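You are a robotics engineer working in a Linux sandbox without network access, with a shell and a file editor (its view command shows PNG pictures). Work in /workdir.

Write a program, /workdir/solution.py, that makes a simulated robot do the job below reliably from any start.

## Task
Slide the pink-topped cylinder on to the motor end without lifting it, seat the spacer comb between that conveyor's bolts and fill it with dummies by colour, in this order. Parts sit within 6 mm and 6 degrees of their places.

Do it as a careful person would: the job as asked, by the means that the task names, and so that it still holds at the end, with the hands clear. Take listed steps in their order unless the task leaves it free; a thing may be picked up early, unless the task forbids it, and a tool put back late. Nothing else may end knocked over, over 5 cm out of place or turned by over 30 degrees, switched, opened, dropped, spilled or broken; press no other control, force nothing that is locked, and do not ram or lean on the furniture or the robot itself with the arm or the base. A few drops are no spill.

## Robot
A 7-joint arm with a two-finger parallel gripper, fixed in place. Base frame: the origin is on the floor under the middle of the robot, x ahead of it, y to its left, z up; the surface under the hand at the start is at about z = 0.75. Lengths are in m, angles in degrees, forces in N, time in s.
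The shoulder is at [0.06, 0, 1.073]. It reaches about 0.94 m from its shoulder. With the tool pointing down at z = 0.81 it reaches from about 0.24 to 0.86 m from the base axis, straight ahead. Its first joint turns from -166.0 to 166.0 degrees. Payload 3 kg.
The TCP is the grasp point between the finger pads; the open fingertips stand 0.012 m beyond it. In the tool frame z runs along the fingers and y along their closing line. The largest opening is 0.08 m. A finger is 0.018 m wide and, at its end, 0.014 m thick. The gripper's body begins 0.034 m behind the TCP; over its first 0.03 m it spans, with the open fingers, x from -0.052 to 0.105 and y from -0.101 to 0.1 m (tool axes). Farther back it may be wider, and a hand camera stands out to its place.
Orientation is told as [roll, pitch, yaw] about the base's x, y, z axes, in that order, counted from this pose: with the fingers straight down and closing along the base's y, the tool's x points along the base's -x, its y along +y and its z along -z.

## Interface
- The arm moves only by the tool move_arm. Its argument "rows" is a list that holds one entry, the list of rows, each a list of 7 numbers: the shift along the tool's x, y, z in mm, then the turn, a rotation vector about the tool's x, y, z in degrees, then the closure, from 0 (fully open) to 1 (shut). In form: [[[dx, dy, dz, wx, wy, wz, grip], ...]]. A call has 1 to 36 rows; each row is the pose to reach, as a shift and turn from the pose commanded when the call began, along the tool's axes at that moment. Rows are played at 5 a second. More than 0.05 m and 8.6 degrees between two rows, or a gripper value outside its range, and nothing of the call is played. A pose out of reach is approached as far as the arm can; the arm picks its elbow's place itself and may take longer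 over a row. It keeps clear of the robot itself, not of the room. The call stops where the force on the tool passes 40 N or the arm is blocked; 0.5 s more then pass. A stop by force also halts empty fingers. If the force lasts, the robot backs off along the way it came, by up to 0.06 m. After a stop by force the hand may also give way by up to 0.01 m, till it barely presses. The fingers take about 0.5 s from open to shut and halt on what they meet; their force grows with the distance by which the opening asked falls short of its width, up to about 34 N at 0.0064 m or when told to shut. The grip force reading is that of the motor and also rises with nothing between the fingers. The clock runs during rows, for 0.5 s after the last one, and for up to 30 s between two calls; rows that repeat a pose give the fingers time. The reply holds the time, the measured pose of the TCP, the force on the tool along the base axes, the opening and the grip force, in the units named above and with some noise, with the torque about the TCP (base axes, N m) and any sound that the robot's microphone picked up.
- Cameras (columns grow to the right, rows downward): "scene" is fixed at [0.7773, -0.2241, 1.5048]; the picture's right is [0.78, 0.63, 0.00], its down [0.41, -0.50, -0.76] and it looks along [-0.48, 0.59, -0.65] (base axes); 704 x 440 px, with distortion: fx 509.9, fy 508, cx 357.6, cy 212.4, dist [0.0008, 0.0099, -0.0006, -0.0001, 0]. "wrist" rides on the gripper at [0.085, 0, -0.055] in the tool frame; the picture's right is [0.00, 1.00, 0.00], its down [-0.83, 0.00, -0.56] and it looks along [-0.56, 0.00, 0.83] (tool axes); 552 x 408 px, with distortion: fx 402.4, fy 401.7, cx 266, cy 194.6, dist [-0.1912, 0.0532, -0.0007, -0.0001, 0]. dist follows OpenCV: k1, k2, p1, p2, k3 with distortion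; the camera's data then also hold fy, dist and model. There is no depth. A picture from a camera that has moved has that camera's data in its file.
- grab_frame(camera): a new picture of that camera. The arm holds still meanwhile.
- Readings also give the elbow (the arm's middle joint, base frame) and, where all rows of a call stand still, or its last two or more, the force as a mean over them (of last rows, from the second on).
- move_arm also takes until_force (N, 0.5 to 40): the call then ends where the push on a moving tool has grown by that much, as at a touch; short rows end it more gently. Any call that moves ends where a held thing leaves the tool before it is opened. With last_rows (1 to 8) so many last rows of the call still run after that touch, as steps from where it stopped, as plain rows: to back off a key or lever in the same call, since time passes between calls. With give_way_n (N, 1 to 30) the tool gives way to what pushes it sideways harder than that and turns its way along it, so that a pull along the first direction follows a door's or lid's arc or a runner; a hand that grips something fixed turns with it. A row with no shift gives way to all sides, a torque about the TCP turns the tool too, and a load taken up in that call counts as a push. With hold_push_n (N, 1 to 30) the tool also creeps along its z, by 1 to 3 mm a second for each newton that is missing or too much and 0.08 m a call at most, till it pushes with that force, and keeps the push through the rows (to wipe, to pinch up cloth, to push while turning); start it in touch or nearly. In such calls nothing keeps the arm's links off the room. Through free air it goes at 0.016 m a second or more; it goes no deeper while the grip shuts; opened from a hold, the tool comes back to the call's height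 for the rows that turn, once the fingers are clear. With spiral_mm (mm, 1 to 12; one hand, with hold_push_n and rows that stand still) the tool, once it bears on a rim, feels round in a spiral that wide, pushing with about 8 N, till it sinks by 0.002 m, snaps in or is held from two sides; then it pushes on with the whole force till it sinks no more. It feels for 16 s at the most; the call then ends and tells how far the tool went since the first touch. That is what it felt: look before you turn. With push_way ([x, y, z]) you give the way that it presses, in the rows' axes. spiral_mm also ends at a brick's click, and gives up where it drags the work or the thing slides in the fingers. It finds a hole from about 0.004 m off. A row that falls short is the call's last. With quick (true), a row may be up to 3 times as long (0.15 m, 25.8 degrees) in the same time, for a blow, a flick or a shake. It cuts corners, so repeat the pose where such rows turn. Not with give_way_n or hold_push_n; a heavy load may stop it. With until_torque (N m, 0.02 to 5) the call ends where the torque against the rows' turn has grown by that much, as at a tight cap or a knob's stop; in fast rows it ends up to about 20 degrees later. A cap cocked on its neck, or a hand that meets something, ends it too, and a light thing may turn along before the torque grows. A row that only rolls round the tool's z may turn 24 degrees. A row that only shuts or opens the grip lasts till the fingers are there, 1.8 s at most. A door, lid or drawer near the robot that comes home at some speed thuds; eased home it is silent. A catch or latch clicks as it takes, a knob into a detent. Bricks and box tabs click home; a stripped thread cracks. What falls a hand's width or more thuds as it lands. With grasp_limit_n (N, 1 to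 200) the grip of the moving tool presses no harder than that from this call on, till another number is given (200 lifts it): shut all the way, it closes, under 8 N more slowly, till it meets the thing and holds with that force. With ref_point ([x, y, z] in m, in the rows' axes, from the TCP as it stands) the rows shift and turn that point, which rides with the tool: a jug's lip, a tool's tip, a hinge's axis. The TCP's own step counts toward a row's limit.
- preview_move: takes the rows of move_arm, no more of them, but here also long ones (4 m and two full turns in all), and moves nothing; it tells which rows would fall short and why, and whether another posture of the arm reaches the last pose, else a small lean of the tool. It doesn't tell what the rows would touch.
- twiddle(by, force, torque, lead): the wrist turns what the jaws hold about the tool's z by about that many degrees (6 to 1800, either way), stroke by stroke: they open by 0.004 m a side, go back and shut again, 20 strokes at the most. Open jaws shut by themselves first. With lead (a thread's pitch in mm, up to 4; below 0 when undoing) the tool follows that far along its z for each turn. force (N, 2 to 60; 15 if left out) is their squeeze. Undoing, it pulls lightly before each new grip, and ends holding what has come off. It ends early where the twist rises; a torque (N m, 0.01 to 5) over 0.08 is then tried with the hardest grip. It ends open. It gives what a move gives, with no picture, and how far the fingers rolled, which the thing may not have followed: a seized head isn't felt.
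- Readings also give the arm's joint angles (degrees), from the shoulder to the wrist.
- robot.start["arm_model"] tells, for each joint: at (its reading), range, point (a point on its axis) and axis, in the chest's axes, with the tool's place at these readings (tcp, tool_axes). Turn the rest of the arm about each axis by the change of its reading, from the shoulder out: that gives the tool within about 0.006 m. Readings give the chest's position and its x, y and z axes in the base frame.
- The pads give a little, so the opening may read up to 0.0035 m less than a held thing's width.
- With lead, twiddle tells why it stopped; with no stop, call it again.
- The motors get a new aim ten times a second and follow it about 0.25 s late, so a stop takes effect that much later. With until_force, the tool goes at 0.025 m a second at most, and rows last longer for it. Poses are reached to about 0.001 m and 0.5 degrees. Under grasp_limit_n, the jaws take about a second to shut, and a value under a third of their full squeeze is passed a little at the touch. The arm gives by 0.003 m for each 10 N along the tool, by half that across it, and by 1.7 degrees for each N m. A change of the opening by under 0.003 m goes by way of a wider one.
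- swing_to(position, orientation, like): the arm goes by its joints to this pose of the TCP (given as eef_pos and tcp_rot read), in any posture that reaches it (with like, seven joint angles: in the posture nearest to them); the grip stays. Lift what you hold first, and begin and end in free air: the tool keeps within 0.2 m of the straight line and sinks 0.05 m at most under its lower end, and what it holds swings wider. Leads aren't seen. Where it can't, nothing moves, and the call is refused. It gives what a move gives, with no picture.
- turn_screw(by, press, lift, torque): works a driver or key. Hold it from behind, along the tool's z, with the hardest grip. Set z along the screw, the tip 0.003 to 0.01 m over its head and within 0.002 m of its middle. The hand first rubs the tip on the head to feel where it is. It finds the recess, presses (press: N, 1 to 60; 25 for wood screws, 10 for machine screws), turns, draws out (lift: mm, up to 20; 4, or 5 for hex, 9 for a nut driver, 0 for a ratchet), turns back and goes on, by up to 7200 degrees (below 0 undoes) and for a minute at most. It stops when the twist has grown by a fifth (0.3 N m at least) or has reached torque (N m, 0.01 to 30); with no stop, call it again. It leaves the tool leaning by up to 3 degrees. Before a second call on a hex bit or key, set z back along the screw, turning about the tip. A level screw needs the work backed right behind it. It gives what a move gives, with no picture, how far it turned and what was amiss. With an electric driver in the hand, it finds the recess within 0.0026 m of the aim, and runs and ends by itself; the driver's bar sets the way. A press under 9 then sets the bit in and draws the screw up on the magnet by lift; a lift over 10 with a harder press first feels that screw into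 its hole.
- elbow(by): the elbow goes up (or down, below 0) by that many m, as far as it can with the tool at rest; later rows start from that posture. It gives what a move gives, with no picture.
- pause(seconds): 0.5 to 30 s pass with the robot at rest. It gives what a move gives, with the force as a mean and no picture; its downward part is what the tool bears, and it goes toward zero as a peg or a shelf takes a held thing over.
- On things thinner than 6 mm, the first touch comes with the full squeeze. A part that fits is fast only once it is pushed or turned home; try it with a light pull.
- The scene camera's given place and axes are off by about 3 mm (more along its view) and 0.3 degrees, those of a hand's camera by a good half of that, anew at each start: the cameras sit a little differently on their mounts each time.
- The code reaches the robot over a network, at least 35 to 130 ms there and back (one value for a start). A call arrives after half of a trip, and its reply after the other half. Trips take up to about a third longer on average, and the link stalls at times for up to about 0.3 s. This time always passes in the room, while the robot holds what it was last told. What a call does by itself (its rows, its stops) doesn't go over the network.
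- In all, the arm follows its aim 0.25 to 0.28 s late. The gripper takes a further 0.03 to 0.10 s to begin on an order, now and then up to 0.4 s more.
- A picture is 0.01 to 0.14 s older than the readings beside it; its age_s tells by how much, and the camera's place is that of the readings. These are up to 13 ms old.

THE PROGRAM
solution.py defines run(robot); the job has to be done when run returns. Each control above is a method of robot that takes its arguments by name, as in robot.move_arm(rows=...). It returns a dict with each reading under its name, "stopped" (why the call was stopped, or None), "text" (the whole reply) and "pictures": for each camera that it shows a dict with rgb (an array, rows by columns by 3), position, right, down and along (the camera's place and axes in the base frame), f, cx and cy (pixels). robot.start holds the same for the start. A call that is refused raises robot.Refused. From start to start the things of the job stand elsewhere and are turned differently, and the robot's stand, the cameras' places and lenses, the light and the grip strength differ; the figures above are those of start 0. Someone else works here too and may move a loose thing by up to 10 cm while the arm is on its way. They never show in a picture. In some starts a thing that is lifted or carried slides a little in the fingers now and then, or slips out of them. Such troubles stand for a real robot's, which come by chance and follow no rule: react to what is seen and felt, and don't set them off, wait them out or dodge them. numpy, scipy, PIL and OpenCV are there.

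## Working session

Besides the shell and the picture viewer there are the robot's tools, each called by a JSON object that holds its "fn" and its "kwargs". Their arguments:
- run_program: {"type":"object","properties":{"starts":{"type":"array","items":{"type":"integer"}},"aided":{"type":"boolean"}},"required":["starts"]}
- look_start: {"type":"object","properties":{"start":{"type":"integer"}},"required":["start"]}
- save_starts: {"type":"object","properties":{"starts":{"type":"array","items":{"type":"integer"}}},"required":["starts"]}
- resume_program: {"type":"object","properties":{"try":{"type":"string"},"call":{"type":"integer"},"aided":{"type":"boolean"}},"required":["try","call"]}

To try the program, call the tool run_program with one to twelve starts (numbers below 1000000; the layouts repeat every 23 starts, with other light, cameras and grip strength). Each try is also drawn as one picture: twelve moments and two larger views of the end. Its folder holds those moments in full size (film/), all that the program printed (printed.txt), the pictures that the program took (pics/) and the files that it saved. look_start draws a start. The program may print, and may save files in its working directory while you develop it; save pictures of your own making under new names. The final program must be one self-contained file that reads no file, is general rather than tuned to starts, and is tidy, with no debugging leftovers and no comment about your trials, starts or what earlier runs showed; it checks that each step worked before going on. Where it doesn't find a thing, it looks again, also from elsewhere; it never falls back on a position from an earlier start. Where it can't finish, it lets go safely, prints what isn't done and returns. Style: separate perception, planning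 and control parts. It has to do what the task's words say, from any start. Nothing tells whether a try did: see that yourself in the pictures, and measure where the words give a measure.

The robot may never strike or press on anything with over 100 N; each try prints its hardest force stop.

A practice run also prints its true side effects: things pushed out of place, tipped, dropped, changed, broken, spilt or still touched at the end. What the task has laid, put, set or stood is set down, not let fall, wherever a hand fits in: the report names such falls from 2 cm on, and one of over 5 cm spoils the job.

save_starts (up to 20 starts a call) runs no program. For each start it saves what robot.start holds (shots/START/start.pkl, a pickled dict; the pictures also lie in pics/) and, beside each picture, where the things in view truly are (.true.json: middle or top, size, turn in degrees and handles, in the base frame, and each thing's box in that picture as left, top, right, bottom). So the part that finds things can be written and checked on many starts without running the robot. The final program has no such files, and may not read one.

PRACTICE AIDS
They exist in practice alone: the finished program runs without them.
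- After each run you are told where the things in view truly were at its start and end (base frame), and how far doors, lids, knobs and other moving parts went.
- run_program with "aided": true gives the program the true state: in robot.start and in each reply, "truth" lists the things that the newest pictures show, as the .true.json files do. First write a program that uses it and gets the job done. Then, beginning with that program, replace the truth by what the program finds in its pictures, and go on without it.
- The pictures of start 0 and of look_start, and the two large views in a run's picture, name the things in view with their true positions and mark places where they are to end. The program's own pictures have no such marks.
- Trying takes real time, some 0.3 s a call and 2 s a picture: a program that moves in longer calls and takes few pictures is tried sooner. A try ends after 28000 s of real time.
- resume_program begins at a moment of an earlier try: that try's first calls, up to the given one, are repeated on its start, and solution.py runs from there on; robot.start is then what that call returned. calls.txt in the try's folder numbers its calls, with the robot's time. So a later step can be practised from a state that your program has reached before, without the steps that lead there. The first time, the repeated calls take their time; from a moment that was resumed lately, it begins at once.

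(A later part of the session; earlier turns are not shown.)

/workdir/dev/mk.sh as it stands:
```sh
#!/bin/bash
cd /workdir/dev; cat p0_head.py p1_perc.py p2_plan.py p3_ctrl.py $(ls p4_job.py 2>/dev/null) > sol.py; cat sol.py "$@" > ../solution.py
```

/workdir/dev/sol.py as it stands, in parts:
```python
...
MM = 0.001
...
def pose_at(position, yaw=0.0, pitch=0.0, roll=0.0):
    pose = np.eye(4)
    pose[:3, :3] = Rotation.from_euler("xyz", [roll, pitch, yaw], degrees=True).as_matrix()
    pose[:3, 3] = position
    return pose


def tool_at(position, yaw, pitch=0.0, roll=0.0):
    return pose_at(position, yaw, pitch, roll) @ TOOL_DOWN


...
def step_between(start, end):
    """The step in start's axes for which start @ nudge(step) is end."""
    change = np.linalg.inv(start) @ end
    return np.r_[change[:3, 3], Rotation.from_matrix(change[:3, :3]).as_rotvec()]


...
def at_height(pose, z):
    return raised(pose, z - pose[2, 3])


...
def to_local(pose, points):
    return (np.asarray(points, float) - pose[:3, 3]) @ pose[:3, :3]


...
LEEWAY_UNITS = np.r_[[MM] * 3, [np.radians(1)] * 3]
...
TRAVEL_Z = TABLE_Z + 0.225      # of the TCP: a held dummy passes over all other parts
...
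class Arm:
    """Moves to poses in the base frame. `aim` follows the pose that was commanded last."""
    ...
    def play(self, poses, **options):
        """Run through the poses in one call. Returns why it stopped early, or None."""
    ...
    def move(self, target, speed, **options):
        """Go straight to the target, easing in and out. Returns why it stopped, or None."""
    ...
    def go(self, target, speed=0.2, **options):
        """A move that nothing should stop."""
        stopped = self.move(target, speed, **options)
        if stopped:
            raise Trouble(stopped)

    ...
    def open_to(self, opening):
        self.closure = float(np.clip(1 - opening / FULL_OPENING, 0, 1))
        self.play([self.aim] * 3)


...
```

```bash
cd /workdir/runs/017_start16; cat printed.txt; python - <<'E'
for l in open('log.txt'):
    k,t,rest=l.split(' ',2); print(k,t,[(d['centre'],d.get('yaw'),d.get('tilt')) for n,d in eval(rest)])
E
cat calls.txt | tr '\n' ';' | tail -c 600
```

```text
0 None [([0.373, -0.595, 0.02], -180.0, 90), ([0.577, 0.343, 0.785], 153.0, 0)]
1 None [([0.362, -0.61, 0.02], -177.0, 90), ([0.577, 0.343, 0.785], 153.0, 0)]
2 None [([0.353, -0.611, 0.02], -177.0, 90), ([0.577, 0.343, 0.785], 153.0, 0)]
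3 None [([0.344, -0.611, 0.02], -177.0, 90), ([0.577, 0.343, 0.785], 153.0, 0)]
4 None [([0.336, -0.612, 0.02], -177.0, 90), ([0.577, 0.343, 0.785], 153.0, 0)]
5 None [([0.33, -0.612, 0.02], -177.0, 90), ([0.577, 0.343, 0.785], 153.0, 0)]
6 None [([0.323, -0.613, 0.02], -177.0, 90), ([0.577, 0.343, 0.785], 153.0, 0)]
7 None [([0.318, -0.613, 0.02], -177.0, 90), ([0.577, 0.343, 0.785], 153.0, 0)]
8 None [([0.305, -0.614, 0.02], 3.0, 90), ([0.577, 0.343, 0.785], 153.0, 0)]
9 None [([0.305, -0.614, 0.02], 3.0, 90), ([0.577, 0.343, 0.785], 153.0, 0)]
10 None [([0.305, -0.614, 0.02], 3.0, 90), ([0.577, 0.343, 0.785], 153.0, 0)]
11 None [([0.305, -0.614, 0.02], 3.0, 90), ([0.577, 0.343, 0.785], 153.0, 0)]
12 None [([0.305, -0.614, 0.02], 3.0, 90), ([0.577, 0.343, 0.785], 153.0, 0)]
13 None [([0.305, -0.614, 0.02], 3.0, 90), ([0.577, 0.343, 0.785], 153.0, 0)]
39 234.6 s move_arm;140 234.7 s grab_frame;141 236.4 s move_arm;142 236.6 s grab_frame;143 239.7 s move_arm;144 239.8 s grab_frame;145 242.3 s move_arm;146 242.4 s grab_frame;147 242.6 s grab_frame;148 242.7 s grab_frame;149 242.9 s grab_frame;150 243.0 s grab_frame;151 243.1 s grab_frame;152 243.3 s grab_frame;153 243.4 s grab_frame;154 244.6 s pause;155 244.7 s grab_frame;156 245.9 s pause;157 246.0 s grab_frame;158 247.1 s pause;159 247.2 s grab_frame;160 248.4 s pause;161 248.5 s grab_frame;162 249.7 s pause;163 249.8 s grab_frame;164 250.9 s pause;165 251.1 s grab_frame;166 252.2 s pause;
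```

```bash
cd /workdir/dev; cat > x_probe.py <<'E'

np.set_printoptions(precision=1,suppress=True,linewidth=200)
def run(robot):
    f=open('log.txt','w'); arm=Arm(robot); arm.closure=1.0
    def rep():
        r=robot.grab_frame(camera='wrist'); R=arm.readings
        print(R['time'],R['eef_pos'],R['grip_width'],R['grasp_force'],R['contact_force'],R.get('heard'),(R['stopped'] or '')[:20],[(to_local(arm.pose,t['centre'])/MM,t['tilt']) for t in r['truth'] if 'purple d' in t['name']],file=f,flush=True)
    rep()
    for k in range(14):
        s=arm.move(pose_at([-.002,.02,0])@arm.aim,0.1); rep()
        if s: break
    r=robot.grab_frame(camera='scene'); print([(t['centre'],t['tilt']) for t in r['truth'] if 'purple d' in t['name']],file=f)
E
./mk.sh x_probe.py
```

```text
(no output)
```

{"fn": "resume_program", "kwargs": {"try": "016_start16", "call": 143, "aided": true}}

```text
start 16: the program ran to its end; ended at 244 s after 9 calls; force stops 0; side effects: none; picture: runs/018_start16/film.png
truly, at the start (base frame, m): pink-topped cylinder middle [0.432, 0.699, 0.864], turned -45.0 degrees; spacer comb middle [0.375, 0.547, 0.771], turned -45.0 degrees; red dummy middle [0.4, 0.386, 0.785], turned -131.0 degrees; purple dummy middle [0.586, 0.14, 0.785], turned 143.0 degrees; purple dummy middle [0.577, 0.343, 0.785], turned 153.0 degrees; red dummy middle [0.535, 0.212, 0.785], turned -173.0 degrees
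truly, at the end (base frame, m): pink-topped cylinder middle [0.729, 0.401, 0.864], turned -45.0 degrees; spacer comb middle [0.582, 0.544, 0.852], turned -45.0 degrees; red dummy middle [0.508, 0.619, 0.864], turned -130.0 degrees; purple dummy middle [0.564, 0.325, 0.77], turned -124.0 degrees; purple dummy middle [0.548, 0.386, 0.77], turned -129.0 degrees; red dummy middle [0.527, 0.303, 0.785], turned -167.0 degrees; pink-spot cap middle [0.729, 0.401, 0.896], turned -45.0 degrees; front belt selector middle [0.826, 0.158, 0.802], turned to 0.0 degrees (shut -45.0, open 45.0); speed table note middle [0.771, 0.246, 0.751], its own corners [[0.698, 0.244, 0.75], [0.769, 0.174, 0.75], [0.843, 0.248, 0.75], [0.773, 0.319, 0.75]], 100% lying open; front drive wheel middle [0.747, 0.371, 0.801], turned to 0.0 degrees (shut 0.0, open 360.0); sensor lead middle [0.751, 0.358, 0.759]; power switch middle [0.862, 0.212, 0.796], turned to 11.0 degrees (shut -11.0, open 11.0); rear belt selector middle [0.873, 0.112, 0.802], turned to 0.0 degrees (shut -45.0, open 45.0); pin note middle [0.829, 0.319, 0.75], its own corners [[0.783, 0.331, 0.75], [0.858, 0.281, 0.75], [0.875, 0.307, 0.75], [0.8, 0.357, 0.75]], 100% lying open; control lead middle [0.825, 0.418, 0.788]; speed dial middle [0.919, 0.065, 0.802], turned to 90.0 degrees (shut 0.0, open 180.0)
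truly, parts that move: front drive wheel turns from 0 (shut) to 360 (open) degrees: 0 at the start, 0 to 0 on the way, 0 at the end; power switch turns from -11 (shut) to 11 (open) degrees: 11 at the start, 11 to 11 on the way, 11 at the end; front belt selector turns from -45 (shut) to 45 (open) degrees: 0 at the start, 0 to 0 on the way, 0 at the end; rear belt selector turns from -45 (shut) to 45 (open) degrees: 0 at the start, 0 to 0 on the way, 0 at the end; front idler wheel turns from 0 (shut) to 360 (open) degrees: 0 at the start, 0 to 0 on the way, 0 at the end; rear idler wheel turns from 0 (shut) to 360 (open) degrees: 0 at the start, 0 to 0 on the way, 0 at the end; speed dial turns from 0 (shut) to 180 (open) degrees: 90 at the start, 90 to 90 on the way, 90 at the end; jog button slides from 0 (shut) to 3 (open) mm: -0 at the start, -0 to -0 on the way, -0 at the end
```

```bash
cd /workdir/runs/018_start16; cat printed.txt log.txt
```

```text
239.7 [0.5842, 0.1407, 0.9746] 0.0388 32.3 [-0.1, 0.2, -0.1] None  [(array([-0.4,  0.1, 16.6]), 0), (array([-198.6,  -40.9,  189.3]), 0)]
241.2 [0.5836, 0.1592, 0.9749] 0.0388 32.1 [0.4, 0.2, -1.2] None  [(array([ 0. ,  0.6, 16.9]), 0), (array([-180.5,  -37.1,  189.6]), 0)]
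242.6 [0.5813, 0.1798, 0.9749] 0.0 24.9 [0.4, 0.6, -0.2] thud  [(array([-143.1,  -23.4,  200.7]), 96), (array([-216.3,  -22.9,  198.5]), 79)]
243.6 [0.5813, 0.18, 0.975] 0.0 25.0 [-0.4, -0.2, 0.5] None stopped in row 1: th [(array([-145.3,  -17.5,  204.7]), 90), (array([-208.4,  -16.4,  204.6]), 90)]
[([0.564, 0.325, 0.77], 90), ([0.548, 0.386, 0.77], 90)]
```

```bash
cd /workdir/dev; cat > x_probe.py <<'E'

np.set_printoptions(precision=1,suppress=True,linewidth=200)
LIMIT=200
def run(robot):
    f=open('log.txt','w'); arm=Arm(robot); arm.closure=1.0
    def rep():
        r=robot.grab_frame(camera='wrist'); R=arm.readings
        print(R['time'],R['eef_pos'],R['grip_width'],R['grasp_force'],R['contact_force'],R.get('heard'),(R['stopped'] or '')[:20],[(to_local(arm.pose,t['centre'])/MM,t['tilt']) for t in r['truth'] if 'purple d' in t['name']][:1],file=f,flush=True)
    arm.play([arm.aim]*3,grasp_limit_n=LIMIT); rep()
    arm.move(at_height(arm.aim,TRAVEL_Z),0.12)
    for k in range(26): rep()
    arm.readings=robot.pause(seconds=3); rep()
    r=robot.grab_frame(camera='scene'); print([(t['centre'],t['tilt']) for t in r['truth'] if 'purple d' in t['name']],file=f)
E
./mk.sh x_probe.py
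```

```text
(no output)
```

{"fn": "resume_program", "kwargs": {"try": "016_start16", "call": 139, "aided": true}}

```text
start 16: the program ran to its end; ended at 247 s after 33 calls; force stops 0; side effects: dummy1 is still touched; picture: runs/019_start16/film.png
truly, at the start (base frame, m): pink-topped cylinder middle [0.432, 0.699, 0.864], turned -45.0 degrees; spacer comb middle [0.375, 0.547, 0.771], turned -45.0 degrees; red dummy middle [0.4, 0.386, 0.785], turned -131.0 degrees; purple dummy middle [0.586, 0.14, 0.785], turned 143.0 degrees; purple dummy middle [0.577, 0.343, 0.785], turned 153.0 degrees; red dummy middle [0.535, 0.212, 0.785], turned -173.0 degrees
truly, at the end (base frame, m): pink-topped cylinder middle [0.729, 0.401, 0.864], turned -45.0 degrees; spacer comb middle [0.582, 0.544, 0.852], turned -45.0 degrees; red dummy middle [0.508, 0.619, 0.864], turned -130.0 degrees; purple dummy middle [0.584, 0.141, 0.958], turned 143.0 degrees; purple dummy middle [0.577, 0.343, 0.785], turned 153.0 degrees; red dummy middle [0.53, 0.305, 0.785], turned -170.0 degrees; front belt selector middle [0.826, 0.158, 0.802], turned to 0.0 degrees (shut -45.0, open 45.0); pink-spot cap middle [0.729, 0.401, 0.896], turned -45.0 degrees; speed table note middle [0.771, 0.246, 0.751], its own corners [[0.698, 0.244, 0.75], [0.769, 0.174, 0.75], [0.843, 0.248, 0.75], [0.773, 0.319, 0.75]], 100% lying open; front drive wheel middle [0.747, 0.371, 0.801], turned to 0.0 degrees (shut 0.0, open 360.0); rear belt selector middle [0.873, 0.112, 0.802], turned to 0.0 degrees (shut -45.0, open 45.0); power switch middle [0.862, 0.212, 0.796], turned to 11.0 degrees (shut -11.0, open 11.0); sensor lead middle [0.751, 0.358, 0.759]; pin note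 middle [0.829, 0.319, 0.75], its own corners [[0.783, 0.331, 0.75], [0.858, 0.281, 0.75], [0.875, 0.307, 0.75], [0.8, 0.357, 0.75]], 100% lying open; speed dial middle [0.919, 0.065, 0.802], turned to 90.0 degrees (shut 0.0, open 180.0); jog button middle [0.95, 0.123, 0.794], slid to -0.0 (shut 0.0, open 0.003)
truly, parts that move: front drive wheel turns from 0 (shut) to 360 (open) degrees: 0 at the start, 0 to 0 on the way, 0 at the end; power switch turns from -11 (shut) to 11 (open) degrees: 11 at the start, 11 to 11 on the way, 11 at the end; front belt selector turns from -45 (shut) to 45 (open) degrees: 0 at the start, 0 to 0 on the way, 0 at the end; rear belt selector turns from -45 (shut) to 45 (open) degrees: 0 at the start, 0 to 0 on the way, 0 at the end; front idler wheel turns from 0 (shut) to 360 (open) degrees: 0 at the start, 0 to 0 on the way, 0 at the end; rear idler wheel turns from 0 (shut) to 360 (open) degrees: 0 at the start, 0 to 0 on the way, 0 at the end; speed dial turns from 0 (shut) to 180 (open) degrees: 90 at the start, 90 to 90 on the way, 90 at the end; jog button slides from 0 (shut) to 3 (open) mm: -0 at the start, -0 to -0 on the way, -0 at the end
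```

```bash
cd /workdir/runs/019_start16; cat printed.txt log.txt | cut -c1-150; cd /workdir/dev; sed -i 's/^LIMIT=.*/LIMIT=8/' x_probe.py; ./mk.sh x_probe.py
```

```text
236.2 [0.5852, 0.1403, 0.8017] 0.0389 31.7 [0.3, -0.3, 0.0] None  [(array([ 0.2,  0.3, 16.7]), 0)]
239.4 [0.5844, 0.1407, 0.9746] 0.0389 32.3 [0.3, -0.4, -0.9] None  [(array([-0.4,  0.3, 16.6]), 0)]
239.4 [0.5844, 0.1407, 0.9746] 0.0389 32.3 [0.3, -0.4, -0.9] None  [(array([-0.4,  0.3, 16.6]), 0)]
239.4 [0.5844, 0.1407, 0.9746] 0.0389 32.3 [0.3, -0.4, -0.9] None  [(array([-0.4,  0.3, 16.6]), 0)]
239.4 [0.5844, 0.1407, 0.9746] 0.0389 32.3 [0.3, -0.4, -0.9] None  [(array([-0.4,  0.3, 16.6]), 0)]
239.4 [0.5844, 0.1407, 0.9746] 0.0389 32.3 [0.3, -0.4, -0.9] None  [(array([-0.4,  0.3, 16.6]), 0)]
239.4 [0.5844, 0.1407, 0.9746] 0.0389 32.3 [0.3, -0.4, -0.9] None  [(array([-0.4,  0.3, 16.6]), 0)]
239.4 [0.5844, 0.1407, 0.9746] 0.0389 32.3 [0.3, -0.4, -0.9] None  [(array([-0.4,  0.3, 16.6]), 0)]
239.4 [0.5844, 0.1407, 0.9746] 0.0389 32.3 [0.3, -0.4, -0.9] None  [(array([-0.4,  0.3, 16.6]), 0)]
239.4 [0.5844, 0.1407, 0.9746] 0.0389 32.3 [0.3, -0.4, -0.9] None  [(array([-0.4,  0.3, 16.6]), 0)]
239.4 [0.5844, 0.1407, 0.9746] 0.0389 32.3 [0.3, -0.4, -0.9] None  [(array([-0.4,  0.3, 16.6]), 0)]
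239.4 [0.5844, 0.1407, 0.9746] 0.0389 32.3 [0.3, -0.4, -0.9] None  [(array([-0.4,  0.3, 16.6]), 0)]
239.4 [0.5844, 0.1407, 0.9746] 0.0389 32.3 [0.3, -0.4, -0.9] None  [(array([-0.4,  0.3, 16.6]), 0)]
239.4 [0.5844, 0.1407, 0.9746] 0.0389 32.3 [0.3, -0.4, -0.9] None  [(array([-0.4,  0.3, 16.6]), 0)]
239.4 [0.5844, 0.1407, 0.9746] 0.0389 32.3 [0.3, -0.4, -0.9] None  [(array([-0.4,  0.3, 16.6]), 0)]
239.4 [0.5844, 0.1407, 0.9746] 0.0389 32.3 [0.3, -0.4, -0.9] None  [(array([-0.4,  0.3, 16.6]), 0)]
239.4 [0.5844, 0.1407, 0.9746] 0.0389 32.3 [0.3, -0.4, -0.9] None  [(array([-0.4,  0.3, 16.6]), 0)]
239.4 [0.5844, 0.1407, 0.9746] 0.0389 32.3 [0.3, -0.4, -0.9] None  [(array([-0.4,  0.3, 16.6]), 0)]
239.4 [0.5844, 0.1407, 0.9746] 0.0389 32.3 [0.3, -0.4, -0.9] None  [(array([-0.4,  0.3, 16.6]), 0)]
239.4 [0.5844, 0.1407, 0.9746] 0.0389 32.3 [0.3, -0.4, -0.9] None  [(array([-0.4,  0.3, 16.6]), 0)]
239.4 [0.5844, 0.1407, 0.9746] 0.0389 32.3 [0.3, -0.4, -0.9] None  [(array([-0.4,  0.3, 16.6]), 0)]
239.4 [0.5844, 0.1407, 0.9746] 0.0389 32.3 [0.3, -0.4, -0.9] None  [(array([-0.4,  0.3, 16.6]), 0)]
239.4 [0.5844, 0.1407, 0.9746] 0.0389 32.3 [0.3, -0.4, -0.9] None  [(array([-0.4,  0.3, 16.6]), 0)]
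239.4 [0.5844, 0.1407, 0.9746] 0.0389 32.3 [0.3, -0.4, -0.9] None  [(array([-0.4,  0.3, 16.6]), 0)]
239.4 [0.5844, 0.1407, 0.9746] 0.0389 32.3 [0.3, -0.4, -0.9] None  [(array([-0.4,  0.3, 16.6]), 0)]
239.4 [0.5844, 0.1407, 0.9746] 0.0389 32.3 [0.3, -0.4, -0.9] None  [(array([-0.4,  0.3, 16.6]), 0)]
239.4 [0.5844, 0.1407, 0.9746] 0.0389 32.3 [0.3, -0.4, -0.9] None  [(array([-0.4,  0.3, 16.6]), 0)]
246.7 [0.5844, 0.1406, 0.9745] 0.0389 31.8 [-0.3, 0.7, 0.0] None  [(array([-0.5,  0.3, 16.5]), 0)]
[([0.584, 0.141, 0.958], 0), ([0.577, 0.343, 0.785], 0)]
```

{"fn": "resume_program", "kwargs": {"try": "016_start16", "call": 139, "aided": true}}

```text
start 16: the program ran to its end; ended at 249 s after 33 calls; force stops 0; side effects: dummy1 is still touched; picture: runs/020_start16/film.png
truly, at the start (base frame, m): pink-topped cylinder middle [0.432, 0.699, 0.864], turned -45.0 degrees; spacer comb middle [0.375, 0.547, 0.771], turned -45.0 degrees; red dummy middle [0.4, 0.386, 0.785], turned -131.0 degrees; purple dummy middle [0.586, 0.14, 0.785], turned 143.0 degrees; purple dummy middle [0.577, 0.343, 0.785], turned 153.0 degrees; red dummy middle [0.535, 0.212, 0.785], turned -173.0 degrees
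truly, at the end (base frame, m): pink-topped cylinder middle [0.729, 0.401, 0.864], turned -45.0 degrees; spacer comb middle [0.582, 0.544, 0.852], turned -45.0 degrees; red dummy middle [0.508, 0.619, 0.864], turned -130.0 degrees; purple dummy middle [0.584, 0.14, 0.958], turned 143.0 degrees; purple dummy middle [0.577, 0.343, 0.785], turned 153.0 degrees; red dummy middle [0.53, 0.305, 0.785], turned -170.0 degrees; front belt selector middle [0.826, 0.158, 0.802], turned to 0.0 degrees (shut -45.0, open 45.0); pink-spot cap middle [0.729, 0.401, 0.896], turned -45.0 degrees; speed table note middle [0.771, 0.246, 0.751], its own corners [[0.698, 0.244, 0.75], [0.769, 0.174, 0.75], [0.843, 0.248, 0.75], [0.773, 0.319, 0.75]], 100% lying open; front drive wheel middle [0.747, 0.371, 0.801], turned to 0.0 degrees (shut 0.0, open 360.0); rear belt selector middle [0.873, 0.112, 0.802], turned to 0.0 degrees (shut -45.0, open 45.0); power switch middle [0.862, 0.212, 0.796], turned to 11.0 degrees (shut -11.0, open 11.0); sensor lead middle [0.751, 0.358, 0.759]; pin note middle [0.829, 0.319, 0.75], its own corners [[0.783, 0.331, 0.75], [0.858, 0.281, 0.75], [0.875, 0.307, 0.75], [0.8, 0.357, 0.75]], 100% lying open; speed dial middle [0.919, 0.065, 0.802], turned to 90.0 degrees (shut 0.0, open 180.0); jog button middle [0.95, 0.123, 0.794], slid to -0.0 (shut 0.0, open 0.003)
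truly, parts that move: front belt selector turns from -45 (shut) to 45 (open) degrees: 0 at the start, 0 to 0 on the way, 0 at the end; front drive wheel turns from 0 (shut) to 360 (open) degrees: 0 at the start, 0 to 0 on the way, 0 at the end; power switch turns from -11 (shut) to 11 (open) degrees: 11 at the start, 11 to 11 on the way, 11 at the end; rear belt selector turns from -45 (shut) to 45 (open) degrees: 0 at the start, 0 to 0 on the way, 0 at the end; speed dial turns from 0 (shut) to 180 (open) degrees: 90 at the start, 90 to 90 on the way, 90 at the end; jog button slides from 0 (shut) to 3 (open) mm: -0 at the start, -0 to -0 on the way, -0 at the end
```

```bash
cd /workdir/runs/020_start16; cat printed.txt log.txt | cut -c1-150
```

```text
238.2 [0.5852, 0.1403, 0.8019] 0.0394 8.7 [0.3, -0.3, 0.0] None  [(array([ 0.2,  0.3, 16.9]), 0)]
241.6 [0.5841, 0.14, 0.9746] 0.0394 9.3 [0.3, -0.4, -0.9] None  [(array([-0.1,  0.1, 16.6]), 0)]
241.6 [0.5841, 0.14, 0.9746] 0.0394 9.3 [0.3, -0.4, -0.9] None  [(array([-0.1,  0.1, 16.6]), 0)]
241.6 [0.5841, 0.14, 0.9746] 0.0394 9.3 [0.3, -0.4, -0.9] None  [(array([-0.1,  0.1, 16.6]), 0)]
241.6 [0.5841, 0.14, 0.9746] 0.0394 9.3 [0.3, -0.4, -0.9] None  [(array([-0.1,  0.1, 16.6]), 0)]
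241.6 [0.5841, 0.14, 0.9746] 0.0394 9.3 [0.3, -0.4, -0.9] None  [(array([-0.1,  0.1, 16.6]), 0)]
241.6 [0.5841, 0.14, 0.9746] 0.0394 9.3 [0.3, -0.4, -0.9] None  [(array([-0.1,  0.1, 16.6]), 0)]
241.6 [0.5841, 0.14, 0.9746] 0.0394 9.3 [0.3, -0.4, -0.9] None  [(array([-0.1,  0.1, 16.6]), 0)]
241.6 [0.5841, 0.14, 0.9746] 0.0394 9.3 [0.3, -0.4, -0.9] None  [(array([-0.1,  0.1, 16.6]), 0)]
241.6 [0.5841, 0.14, 0.9746] 0.0394 9.3 [0.3, -0.4, -0.9] None  [(array([-0.1,  0.1, 16.6]), 0)]
241.6 [0.5841, 0.14, 0.9746] 0.0394 9.3 [0.3, -0.4, -0.9] None  [(array([-0.1,  0.1, 16.6]), 0)]
241.6 [0.5841, 0.14, 0.9746] 0.0394 9.3 [0.3, -0.4, -0.9] None  [(array([-0.1,  0.1, 16.6]), 0)]
241.6 [0.5841, 0.14, 0.9746] 0.0394 9.3 [0.3, -0.4, -0.9] None  [(array([-0.1,  0.1, 16.6]), 0)]
241.6 [0.5841, 0.14, 0.9746] 0.0394 9.3 [0.3, -0.4, -0.9] None  [(array([-0.1,  0.1, 16.6]), 0)]
241.6 [0.5841, 0.14, 0.9746] 0.0394 9.3 [0.3, -0.4, -0.9] None  [(array([-0.1,  0.1, 16.6]), 0)]
241.6 [0.5841, 0.14, 0.9746] 0.0394 9.3 [0.3, -0.4, -0.9] None  [(array([-0.1,  0.1, 16.6]), 0)]
241.6 [0.5841, 0.14, 0.9746] 0.0394 9.3 [0.3, -0.4, -0.9] None  [(array([-0.1,  0.1, 16.6]), 0)]
241.6 [0.5841, 0.14, 0.9746] 0.0394 9.3 [0.3, -0.4, -0.9] None  [(array([-0.1,  0.1, 16.6]), 0)]
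241.6 [0.5841, 0.14, 0.9746] 0.0394 9.3 [0.3, -0.4, -0.9] None  [(array([-0.1,  0.1, 16.6]), 0)]
241.6 [0.5841, 0.14, 0.9746] 0.0394 9.3 [0.3, -0.4, -0.9] None  [(array([-0.1,  0.1, 16.6]), 0)]
241.6 [0.5841, 0.14, 0.9746] 0.0394 9.3 [0.3, -0.4, -0.9] None  [(array([-0.1,  0.1, 16.6]), 0)]
241.6 [0.5841, 0.14, 0.9746] 0.0394 9.3 [0.3, -0.4, -0.9] None  [(array([-0.1,  0.1, 16.6]), 0)]
241.6 [0.5841, 0.14, 0.9746] 0.0394 9.3 [0.3, -0.4, -0.9] None  [(array([-0.1,  0.1, 16.6]), 0)]
241.6 [0.5841, 0.14, 0.9746] 0.0394 9.3 [0.3, -0.4, -0.9] None  [(array([-0.1,  0.1, 16.6]), 0)]
241.6 [0.5841, 0.14, 0.9746] 0.0394 9.3 [0.3, -0.4, -0.9] None  [(array([-0.1,  0.1, 16.6]), 0)]
241.6 [0.5841, 0.14, 0.9746] 0.0394 9.3 [0.3, -0.4, -0.9] None  [(array([-0.1,  0.1, 16.6]), 0)]
241.6 [0.5841, 0.14, 0.9746] 0.0394 9.3 [0.3, -0.4, -0.9] None  [(array([-0.1,  0.1, 16.6]), 0)]
248.9 [0.5841, 0.14, 0.9744] 0.0394 8.8 [-0.3, 0.7, 0.0] None  [(array([-0.1,  0.1, 16.4]), 0)]
[([0.584, 0.14, 0.958], 0), ([0.577, 0.343, 0.785], 0)]
```

```bash
cd /workdir/dev; cat > x_probe.py <<'E'

np.set_printoptions(precision=1,suppress=True,linewidth=200)
LIMIT=8
SPEED=0.1
def run(robot):
    arm=Arm(robot); arm.closure=1.0
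    def rep():
        r=robot.grab_frame(camera='wrist'); R=arm.readings
        print(R['time'],R['eef_pos'],R['grip_width'],R['grasp_force'],R.get('heard'),(R['stopped'] or '')[:20],[(to_local(arm.pose,t['centre'])/MM,t['tilt']) for t in r['truth'] if 'purple d' in t['name']][:1],file=open('log.txt','a'))
    arm.play([arm.aim]*3,grasp_limit_n=LIMIT); rep()
    arm.move(at_height(arm.aim,TRAVEL_Z),0.12); rep()
    arm.move(pose_at([-.025,.26,0])@arm.aim,SPEED); rep()
    arm.readings=robot.pause(seconds=3); rep()
E
./mk.sh x_probe.py
```

```text
(no output)
```

{"fn": "resume_program", "kwargs": {"try": "016_start16", "call": 139, "aided": true}}

```text
start 16: the program ran to its end; ended at 251 s after 9 calls; force stops 0; side effects: dummy1 is still touched; picture: runs/021_start16/film.png
truly, at the start (base frame, m): pink-topped cylinder middle [0.432, 0.699, 0.864], turned -45.0 degrees; spacer comb middle [0.375, 0.547, 0.771], turned -45.0 degrees; red dummy middle [0.4, 0.386, 0.785], turned -131.0 degrees; purple dummy middle [0.586, 0.14, 0.785], turned 143.0 degrees; purple dummy middle [0.577, 0.343, 0.785], turned 153.0 degrees; red dummy middle [0.535, 0.212, 0.785], turned -173.0 degrees
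truly, at the end (base frame, m): pink-topped cylinder middle [0.729, 0.401, 0.864], turned -45.0 degrees; spacer comb middle [0.582, 0.544, 0.852], turned -45.0 degrees; red dummy middle [0.508, 0.619, 0.864], turned -130.0 degrees; purple dummy middle [0.561, 0.4, 0.959], turned 143.0 degrees; purple dummy middle [0.577, 0.343, 0.785], turned 153.0 degrees; red dummy middle [0.53, 0.305, 0.785], turned -170.0 degrees; pink-spot cap middle [0.729, 0.401, 0.896], turned -45.0 degrees; front drive wheel middle [0.747, 0.371, 0.801], turned to 0.0 degrees (shut 0.0, open 360.0); control lead middle [0.825, 0.418, 0.788]; speed table note middle [0.771, 0.246, 0.751], its own corners [[0.698, 0.244, 0.75], [0.769, 0.174, 0.75], [0.843, 0.248, 0.75], [0.773, 0.319, 0.75]], 100% lying open; pin note middle [0.829, 0.319, 0.75], its own corners [[0.783, 0.331, 0.75], [0.858, 0.281, 0.75], [0.875, 0.307, 0.75], [0.8, 0.357, 0.75]], 100% lying open; front idler wheel middle [0.411, 0.707, 0.801], turned to 0.0 degrees (shut 0.0, open 360.0); wiring list middle [0.928, 0.425, 0.75], turned -42.0 degrees
truly, parts that move: front belt selector turns from -45 (shut) to 45 (open) degrees: 0 at the start, 0 to 0 on the way, 0 at the end; front drive wheel turns from 0 (shut) to 360 (open) degrees: 0 at the start, 0 to 0 on the way, 0 at the end; power switch turns from -11 (shut) to 11 (open) degrees: 11 at the start, 11 to 11 on the way, 11 at the end; rear belt selector turns from -45 (shut) to 45 (open) degrees: 0 at the start, 0 to 0 on the way, 0 at the end; speed dial turns from 0 (shut) to 180 (open) degrees: 90 at the start, 90 to 90 on the way, 90 at the end; jog button slides from 0 (shut) to 3 (open) mm: -0 at the start, -0 to -0 on the way, -0 at the end; front idler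 wheel turns from 0 (shut) to 360 (open) degrees: 0 at the start, 0 to 0 on the way, 0 at the end
```

```bash
cd /workdir/runs/021_start16; cat printed.txt log.txt | cut -c1-170
```

```text
238.2 [0.5852, 0.1403, 0.8019] 0.0394 8.7 None  [(array([ 0.2,  0.3, 16.9]), 0)]
241.6 [0.5844, 0.1402, 0.975] 0.0394 9.3 None  [(array([ 0.1,  0.4, 17. ]), 0)]
246.7 [0.5608, 0.3999, 0.9758] 0.0394 8.8 None  [(array([-0.1, -0.2, 16.8]), 0)]
250.4 [0.5608, 0.3998, 0.9758] 0.0394 9.1 None  [(array([-0.2, -0.2, 16.8]), 0)]
```

```bash
cd /workdir/dev; cat > x_probe.py <<'E'

np.set_printoptions(precision=1,suppress=True,linewidth=200)
LIMIT=8
SPEED=0.2
def run(robot):
    arm=Arm(robot); arm.closure=1.0
    def rep():
        r=robot.grab_frame(camera='wrist'); R=arm.readings
        print(R['time'],R['eef_pos'],R['grip_width'],R['grasp_force'],R.get('heard'),(R['stopped'] or '')[:20],[(to_local(arm.pose,t['centre'])/MM,t['tilt']) for t in r['truth'] if 'purple d' in t['name']][:1],file=open('log.txt','a'))
    arm.move(at_height(arm.aim,TRAVEL_Z),0.12,grasp_limit_n=LIMIT); rep()
    arm.move(pose_at([-.03,.42,0])@arm.aim,SPEED); rep()
    arm.readings=robot.pause(seconds=3); rep()
E
./mk.sh x_probe.py
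```

```text
(no output)
```

{"fn": "resume_program", "kwargs": {"try": "016_start16", "call": 141, "aided": true}}

```text
start 16: the program ran to its end; ended at 246 s after 7 calls; force stops 0; side effects: none; picture: runs/022_start16/film.png
truly, at the start (base frame, m): pink-topped cylinder middle [0.432, 0.699, 0.864], turned -45.0 degrees; spacer comb middle [0.375, 0.547, 0.771], turned -45.0 degrees; red dummy middle [0.4, 0.386, 0.785], turned -131.0 degrees; purple dummy middle [0.586, 0.14, 0.785], turned 143.0 degrees; purple dummy middle [0.577, 0.343, 0.785], turned 153.0 degrees; red dummy middle [0.535, 0.212, 0.785], turned -173.0 degrees
truly, at the end (base frame, m): pink-topped cylinder middle [0.729, 0.401, 0.864], turned -45.0 degrees; spacer comb middle [0.582, 0.544, 0.852], turned -45.0 degrees; red dummy middle [0.508, 0.619, 0.864], turned -130.0 degrees; purple dummy middle [0.656, 0.273, 0.77], turned -3.0 degrees; purple dummy middle [0.579, 0.367, 0.785], turned 163.0 degrees; red dummy middle [0.522, 0.31, 0.785], turned -167.0 degrees; pink-spot cap middle [0.729, 0.401, 0.896], turned -45.0 degrees; front drive wheel middle [0.747, 0.371, 0.801], turned to 0.0 degrees (shut 0.0, open 360.0); sensor lead middle [0.751, 0.358, 0.759]; speed table note middle [0.771, 0.246, 0.751], its own corners [[0.698, 0.244, 0.75], [0.769, 0.174, 0.75], [0.843, 0.248, 0.75], [0.773, 0.319, 0.75]], 100% lying open; control lead middle [0.825, 0.418, 0.788]; pin note middle [0.829, 0.319, 0.75], its own corners [[0.783, 0.331, 0.75], [0.858, 0.281, 0.75], [0.875, 0.307, 0.75], [0.8, 0.357, 0.75]], 100% lying open; front idler wheel middle [0.411, 0.707, 0.801], turned to 0.0 degrees (shut 0.0, open 360.0); wiring list middle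 [0.928, 0.425, 0.75], turned -42.0 degrees
truly, parts that move: front belt selector turns from -45 (shut) to 45 (open) degrees: 0 at the start, 0 to 0 on the way, 0 at the end; front drive wheel turns from 0 (shut) to 360 (open) degrees: 0 at the start, 0 to 0 on the way, 0 at the end; power switch turns from -11 (shut) to 11 (open) degrees: 11 at the start, 11 to 11 on the way, 11 at the end; rear belt selector turns from -45 (shut) to 45 (open) degrees: 0 at the start, 0 to 0 on the way, 0 at the end; speed dial turns from 0 (shut) to 180 (open) degrees: 90 at the start, 90 to 90 on the way, 90 at the end; jog button slides from 0 (shut) to 3 (open) mm: -0 at the start, -0 to -0 on the way, -0 at the end; front idler wheel turns from 0 (shut) to 360 (open) degrees: 0 at the start, 0 to 0 on the way, 0 at the end
```

```bash
cd /workdir/runs/022_start16; cat printed.txt log.txt | cut -c1-170
```

```text
239.6 [0.5845, 0.1399, 0.9746] 0.0393 9.7 None  [(array([-0.2,  0.5, 16.6]), 0)]
242.3 [0.5686, 0.36, 0.9759] 0.0208 0.0 thud stopped in row 10: t [(array([104. , -64.2, 205.7]), 90)]
246.1 [0.5684, 0.3571, 0.9763] 0.0001 14.1 None  [(array([100.2, -67. , 206.8]), 90)]
```

```bash
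cd /workdir/dev; cat > x_probe.py <<'E'

np.set_printoptions(precision=1,suppress=True,linewidth=200)
LIMIT=8
def run(robot):
    arm=Arm(robot); arm.closure=1.0
    def rep():
        r=robot.grab_frame(camera='wrist'); R=arm.readings
        print(R['time'],R['eef_pos'],R['grip_width'],R['grasp_force'],R.get('heard'),(R['stopped'] or '')[:20],[(to_local(arm.pose,t['centre'])/MM,t['tilt']) for t in r['truth'] if 'purple d' in t['name']][:1],file=open('log.txt','a'))
    arm.move(at_height(arm.aim,TRAVEL_Z),0.12,grasp_limit_n=LIMIT); rep(); rep()
    for k in range(3):
        s=arm.move(pose_at([-.002,.02,0])@arm.aim,0.1); rep(); rep()
        if s: break
    arm.readings=robot.pause(seconds=3); rep()
E
./mk.sh x_probe.py
```

```text
(no output)
```

{"fn": "resume_program", "kwargs": {"try": "016_start16", "call": 141, "aided": true}}

```text
start 16: the program ran to its end; ended at 248 s after 15 calls; force stops 0; side effects: dummy1 is still touched; picture: runs/023_start16/film.png
truly, at the start (base frame, m): pink-topped cylinder middle [0.432, 0.699, 0.864], turned -45.0 degrees; spacer comb middle [0.375, 0.547, 0.771], turned -45.0 degrees; red dummy middle [0.4, 0.386, 0.785], turned -131.0 degrees; purple dummy middle [0.586, 0.14, 0.785], turned 143.0 degrees; purple dummy middle [0.577, 0.343, 0.785], turned 153.0 degrees; red dummy middle [0.535, 0.212, 0.785], turned -173.0 degrees
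truly, at the end (base frame, m): pink-topped cylinder middle [0.729, 0.401, 0.864], turned -45.0 degrees; spacer comb middle [0.582, 0.544, 0.852], turned -45.0 degrees; red dummy middle [0.508, 0.619, 0.864], turned -130.0 degrees; purple dummy middle [0.579, 0.2, 0.958], turned 143.0 degrees; purple dummy middle [0.577, 0.343, 0.785], turned 153.0 degrees; red dummy middle [0.53, 0.305, 0.785], turned -170.0 degrees; pink-spot cap middle [0.729, 0.401, 0.896], turned -45.0 degrees; front drive wheel middle [0.747, 0.371, 0.801], turned to 0.0 degrees (shut 0.0, open 360.0); speed table note middle [0.771, 0.246, 0.751], its own corners [[0.698, 0.244, 0.75], [0.769, 0.174, 0.75], [0.843, 0.248, 0.75], [0.773, 0.319, 0.75]], 100% lying open; front belt selector middle [0.826, 0.158, 0.802], turned to 0.0 degrees (shut -45.0, open 45.0); sensor lead middle [0.751, 0.358, 0.759]; power switch middle [0.862, 0.212, 0.796], turned to 11.0 degrees (shut -11.0, open 11.0); rear belt selector middle [0.873, 0.112, 0.802], turned to 0.0 degrees (shut -45.0, open 45.0); pin note middle [0.829, 0.319, 0.75], its own corners [[0.783, 0.331, 0.75], [0.858, 0.281, 0.75], [0.875, 0.307, 0.75], [0.8, 0.357, 0.75]], 100% lying open; control lead middle [0.825, 0.418, 0.788]; speed dial middle [0.919, 0.065, 0.802], turned to 90.0 degrees (shut 0.0, open 180.0)
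truly, parts that move: front belt selector turns from -45 (shut) to 45 (open) degrees: 0 at the start, 0 to 0 on the way, 0 at the end; front drive wheel turns from 0 (shut) to 360 (open) degrees: 0 at the start, 0 to 0 on the way, 0 at the end; power switch turns from -11 (shut) to 11 (open) degrees: 11 at the start, 11 to 11 on the way, 11 at the end; rear belt selector turns from -45 (shut) to 45 (open) degrees: 0 at the start, 0 to 0 on the way, 0 at the end; speed dial turns from 0 (shut) to 180 (open) degrees: 90 at the start, 90 to 90 on the way, 90 at the end; jog button slides from 0 (shut) to 3 (open) mm: -0 at the start, -0 to -0 on the way, -0 at the end
```

```bash
cd /workdir/runs/023_start16; cat printed.txt log.txt | cut -c1-170
```

```text
239.6 [0.5845, 0.1399, 0.9746] 0.0393 9.7 None  [(array([-0.2,  0.5, 16.6]), 0)]
239.6 [0.5845, 0.1399, 0.9746] 0.0393 9.7 None  [(array([-0.2,  0.5, 16.6]), 0)]
241.1 [0.5831, 0.1591, 0.975] 0.0393 10.1 None  [(array([ 0. ,  0.1, 17. ]), 0)]
241.1 [0.5831, 0.1591, 0.975] 0.0393 10.1 None  [(array([ 0. ,  0.1, 17. ]), 0)]
242.7 [0.5814, 0.1801, 0.9752] 0.0393 9.9 None  [(array([-0. ,  0.4, 17.2]), 0)]
242.7 [0.5814, 0.1801, 0.9752] 0.0393 9.9 None  [(array([-0. ,  0.4, 17.2]), 0)]
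244.2 [0.5787, 0.2, 0.9748] 0.0393 9.7 None  [(array([ 0. , -0.3, 16.8]), 0)]
244.2 [0.5787, 0.2, 0.9748] 0.0393 9.7 None  [(array([ 0. , -0.3, 16.8]), 0)]
248.1 [0.5788, 0.1999, 0.9748] 0.0393 9.8 None  [(array([-0.1, -0.2, 16.8]), 0)]
```

```bash
cd /workdir/dev; cat > x_probe.py <<'E'

np.set_printoptions(precision=1,suppress=True,linewidth=200)
LIMIT=8
def run(robot):
    arm=Arm(robot); arm.closure=1.0
    def rep():
        r=robot.grab_frame(camera='scene'); R=arm.readings
        print(R['time'],R['eef_pos'],R['grip_width'],R['grasp_force'],R.get('mean force'),R.get('heard'),(R['stopped'] or '')[:20],[(t['centre'],to_local(arm.pose,t['centre'])/MM,t['tilt']) for t in r['truth'] if 'purple d' in t['name']][:1],file=open('log.txt','a'))
    arm.move(at_height(arm.aim,TRAVEL_Z),0.12,grasp_limit_n=LIMIT); rep()
    arm.move(pose_at([-.30,.296,0])@arm.aim,0.2); rep(); rep(); rep()
    arm.readings=robot.pause(seconds=3); rep()
E
./mk.sh x_probe.py
```

```text
(no output)
```

{"fn": "resume_program", "kwargs": {"try": "016_start16", "call": 141, "aided": true}}

```text
start 16: the program ran to its end; ended at 248 s after 9 calls; force stops 0; side effects: dummy1 is still touched; picture: runs/024_start16/film.png
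truly, at the start (base frame, m): pink-topped cylinder middle [0.432, 0.699, 0.864], turned -45.0 degrees; spacer comb middle [0.375, 0.547, 0.771], turned -45.0 degrees; red dummy middle [0.4, 0.386, 0.785], turned -131.0 degrees; purple dummy middle [0.586, 0.14, 0.785], turned 143.0 degrees; purple dummy middle [0.577, 0.343, 0.785], turned 153.0 degrees; red dummy middle [0.535, 0.212, 0.785], turned -173.0 degrees
truly, at the end (base frame, m): pink-topped cylinder middle [0.729, 0.401, 0.864], turned -45.0 degrees; spacer comb middle [0.582, 0.544, 0.852], turned -45.0 degrees; red dummy middle [0.508, 0.619, 0.864], turned -130.0 degrees; purple dummy middle [0.286, 0.437, 0.959], turned 143.0 degrees; purple dummy middle [0.577, 0.343, 0.785], turned 153.0 degrees; red dummy middle [0.53, 0.305, 0.785], turned -170.0 degrees; front idler wheel middle [0.411, 0.707, 0.801], turned to 0.0 degrees (shut 0.0, open 360.0)
truly, parts that move: front belt selector turns from -45 (shut) to 45 (open) degrees: 0 at the start, 0 to 0 on the way, 0 at the end; front drive wheel turns from 0 (shut) to 360 (open) degrees: 0 at the start, 0 to 0 on the way, 0 at the end; power switch turns from -11 (shut) to 11 (open) degrees: 11 at the start, 11 to 11 on the way, 11 at the end; rear belt selector turns from -45 (shut) to 45 (open) degrees: 0 at the start, 0 to 0 on the way, 0 at the end; speed dial turns from 0 (shut) to 180 (open) degrees: 90 at the start, 90 to 90 on the way, 90 at the end; jog button slides from 0 (shut) to 3 (open) mm: -0 at the start, -0 to -0 on the way, -0 at the end; front idler wheel turns from 0 (shut) to 360 (open) degrees: 0 at the start, 0 to 0 on the way, 0 at the end
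```

```bash
cd /workdir/runs/024_start16; cat printed.txt log.txt | cut -c1-190; cd /workdir/dev; sed -i 's/^LIMIT=.*/LIMIT=3/' x_probe.py; ./mk.sh x_probe.py
```

```text
239.6 [0.5846, 0.1403, 0.9748] 0.0393 9.7 None None  [([0.584, 0.14, 0.958], array([ 0.1,  0.7, 16.8]), 0)]
243.8 [0.2854, 0.4375, 0.9758] 0.0393 9.4 None None  [([0.285, 0.437, 0.959], array([ 0.4,  0.5, 16.8]), 0)]
243.8 [0.2854, 0.4375, 0.9758] 0.0393 9.4 None None  [([0.285, 0.437, 0.959], array([ 0.4,  0.5, 16.8]), 0)]
243.8 [0.2854, 0.4375, 0.9758] 0.0393 9.4 None None  [([0.286, 0.437, 0.959], array([ 0.6, -0.5, 16.8]), 0)]
247.8 [0.2856, 0.4374, 0.9758] 0.0393 9.7 [0.07, 0.05, -0.24] None  [([0.286, 0.437, 0.959], array([ 0.5, -0.3, 16.8]), 0)]
```

{"fn": "resume_program", "kwargs": {"try": "016_start16", "call": 141, "aided": true}}

```text
start 16: the program ran to its end; ended at 247 s after 9 calls; force stops 0; side effects: none; picture: runs/025_start16/film.png
truly, at the start (base frame, m): pink-topped cylinder middle [0.432, 0.699, 0.864], turned -45.0 degrees; spacer comb middle [0.375, 0.547, 0.771], turned -45.0 degrees; red dummy middle [0.4, 0.386, 0.785], turned -131.0 degrees; purple dummy middle [0.586, 0.14, 0.785], turned 143.0 degrees; purple dummy middle [0.577, 0.343, 0.785], turned 153.0 degrees; red dummy middle [0.535, 0.212, 0.785], turned -173.0 degrees
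truly, at the end (base frame, m): pink-topped cylinder middle [0.729, 0.401, 0.864], turned -45.0 degrees; spacer comb middle [0.582, 0.544, 0.852], turned -45.0 degrees; red dummy middle [0.508, 0.619, 0.864], turned -130.0 degrees; purple dummy middle [0.584, 0.14, 0.785], turned 148.0 degrees; purple dummy middle [0.577, 0.343, 0.785], turned 153.0 degrees; red dummy middle [0.53, 0.305, 0.785], turned -170.0 degrees; front idler wheel middle [0.411, 0.707, 0.801], turned to 0.0 degrees (shut 0.0, open 360.0); pink-spot cap middle [0.729, 0.401, 0.896], turned -45.0 degrees
truly, parts that move: front belt selector turns from -45 (shut) to 45 (open) degrees: 0 at the start, 0 to 0 on the way, 0 at the end; front drive wheel turns from 0 (shut) to 360 (open) degrees: 0 at the start, 0 to 0 on the way, 0 at the end; power switch turns from -11 (shut) to 11 (open) degrees: 11 at the start, 11 to 11 on the way, 11 at the end; rear belt selector turns from -45 (shut) to 45 (open) degrees: 0 at the start, 0 to 0 on the way, 0 at the end; speed dial turns from 0 (shut) to 180 (open) degrees: 90 at the start, 90 to 90 on the way, 90 at the end; jog button slides from 0 (shut) to 3 (open) mm: -0 at the start, -0 to -0 on the way, -0 at the end; front idler wheel turns from 0 (shut) to 360 (open) degrees: 0 at the start, 0 to 0 on the way, 0 at the end
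```

```bash
cd /workdir/runs/025_start16; cat printed.txt log.txt | cut -c1-190
```

```text
238.8 [0.5839, 0.1392, 0.9062] 0.0226 0.1 None None stopped in row 8: th [([0.584, 0.14, 0.785], array([ -1. ,  -0.1, 121.2]), 0)]
242.9 [0.2841, 0.437, 0.905] 0.0 9.5 None None  [([0.584, 0.14, 0.785], array([ 359. , -221.7,  120.6]), 0)]
242.9 [0.2841, 0.437, 0.905] 0.0 9.5 None None  [([0.584, 0.14, 0.785], array([ 359. , -221.7,  120.6]), 0)]
242.9 [0.2841, 0.437, 0.905] 0.0 9.5 None None  [([0.584, 0.14, 0.785], array([ 359. , -221.7,  120.6]), 0)]
247.0 [0.2842, 0.4369, 0.9049] 0.0 9.6 [0.06, -0.05, -0.05] None  [([0.584, 0.14, 0.785], array([ 358.9, -221.6,  120.5]), 0)]
```

```bash
cd /workdir/dev; cat > x_probe.py <<'E'

np.set_printoptions(precision=1,suppress=True,linewidth=200)
def run(robot):
    arm=Arm(robot); arm.closure=1.0
    def rep(tag):
        r=robot.grab_frame(camera='scene'); r2=robot.grab_frame(camera='wrist'); R=arm.readings
        T=[t for t in r['truth']+r2['truth'] if 'purple d' in t['name'] and np.linalg.norm(np.array(t['centre'][:2])-[.577,.343])>.003]
        print(tag,R['time'],R['eef_pos'],R['grip_width'],R.get('heard'),(R['stopped'] or '')[:20],[(t['centre'],t['tilt']) for t in T][:1],file=open('log.txt','a'))
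        return T[0]
    for z,v in ((.92,0),(.975,0),(.92,.05),(.92,.1),(.975,.05),(.975,.1),(.92,.2),(.975,.2)):
        arm.move(at_height(arm.aim,z),0.12)
        if arm.opening>.03: arm.move(tool_at([.50,.17,z],104),0.1)
        if arm.opening>.03:
            rows=[[*map(float,step_between(arm.aim,pose_at(np.array([.7,-.7,0])*v*.2*k)@arm.aim)/LEEWAY_UNITS),1.0 if k<3 else 0.0] for k in range(1,6)]
            arm.readings=robot.move_arm(rows=[rows]); arm.aim=arm.pose
        else: rep('SLIP')
        arm.open_to(.07)
        t=rep(f'z {z} v {v}')
        if t['tilt']>5:
            for k in range(3): robot.pause(seconds=1); rep('after')
            return
        arm.go(tool_at([*t['centre'][:2],.9],104)); arm.go(tool_at([*t['centre'][:2],.802],104),.08); arm.open_to(0)
E
./mk.sh x_probe.py
```

```text
(no output)
```

{"fn": "resume_program", "kwargs": {"try": "016_start16", "call": 141, "aided": true}}

```text
start 16: the program ran to its end; ended at 264 s after 25 calls; force stops 0; side effects: none; picture: runs/026_start16/film.png
truly, at the start (base frame, m): pink-topped cylinder middle [0.432, 0.699, 0.864], turned -45.0 degrees; spacer comb middle [0.375, 0.547, 0.771], turned -45.0 degrees; red dummy middle [0.4, 0.386, 0.785], turned -131.0 degrees; purple dummy middle [0.586, 0.14, 0.785], turned 143.0 degrees; purple dummy middle [0.577, 0.343, 0.785], turned 153.0 degrees; red dummy middle [0.535, 0.212, 0.785], turned -173.0 degrees
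truly, at the end (base frame, m): pink-topped cylinder middle [0.729, 0.401, 0.864], turned -45.0 degrees; spacer comb middle [0.582, 0.544, 0.852], turned -45.0 degrees; red dummy middle [0.508, 0.619, 0.864], turned -130.0 degrees; purple dummy middle [0.493, 0.224, 0.77], turned -172.0 degrees; purple dummy middle [0.577, 0.343, 0.785], turned 153.0 degrees; red dummy middle [0.53, 0.305, 0.785], turned -170.0 degrees; pink-spot cap middle [0.729, 0.401, 0.896], turned -45.0 degrees; speed table note middle [0.771, 0.246, 0.751], its own corners [[0.698, 0.244, 0.75], [0.769, 0.174, 0.75], [0.843, 0.248, 0.75], [0.773, 0.319, 0.75]], 100% lying open; front drive wheel middle [0.747, 0.371, 0.801], turned to 0.0 degrees (shut 0.0, open 360.0); front belt selector middle [0.826, 0.158, 0.802], turned to 0.0 degrees (shut -45.0, open 45.0); power switch middle [0.862, 0.212, 0.796], turned to 11.0 degrees (shut -11.0, open 11.0); rear belt selector middle [0.873, 0.112, 0.802], turned to 0.0 degrees (shut -45.0, open 45.0); pin note middle [0.829, 0.319, 0.75], its own corners [[0.783, 0.331, 0.75], [0.858, 0.281, 0.75], [0.875, 0.307, 0.75], [0.8, 0.357, 0.75]], 100% lying open; control lead middle [0.825, 0.418, 0.788]
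truly, parts that move: front belt selector turns from -45 (shut) to 45 (open) degrees: 0 at the start, 0 to 0 on the way, 0 at the end; front drive wheel turns from 0 (shut) to 360 (open) degrees: 0 at the start, 0 to 0 on the way, 0 at the end; power switch turns from -11 (shut) to 11 (open) degrees: 11 at the start, 11 to 11 on the way, 11 at the end; rear belt selector turns from -45 (shut) to 45 (open) degrees: 0 at the start, 0 to 0 on the way, 0 at the end; speed dial turns from 0 (shut) to 180 (open) degrees: 90 at the start, 90 to 90 on the way, 90 at the end; jog button slides from 0 (shut) to 3 (open) mm: -0 at the start, -0 to -0 on the way, -0 at the end
```

```bash
cd /workdir/runs/026_start16; cat printed.txt log.txt | cut -c1-190
```

```text
z 0.92 v 0 244.8 [0.499, 0.1688, 0.9202] 0.07 None  [([0.499, 0.169, 0.785], 0)]
z 0.975 v 0 257.7 [0.5006, 0.1705, 0.9748] 0.0699 None  [([0.493, 0.224, 0.77], 90)]
after 257.7 [0.5006, 0.1705, 0.9748] 0.0699 None  [([0.493, 0.224, 0.77], 90)]
after 257.7 [0.5006, 0.1705, 0.9748] 0.0699 None  [([0.493, 0.224, 0.77], 90)]
after 257.7 [0.5006, 0.1705, 0.9748] 0.0699 None  [([0.493, 0.224, 0.77], 90)]
```

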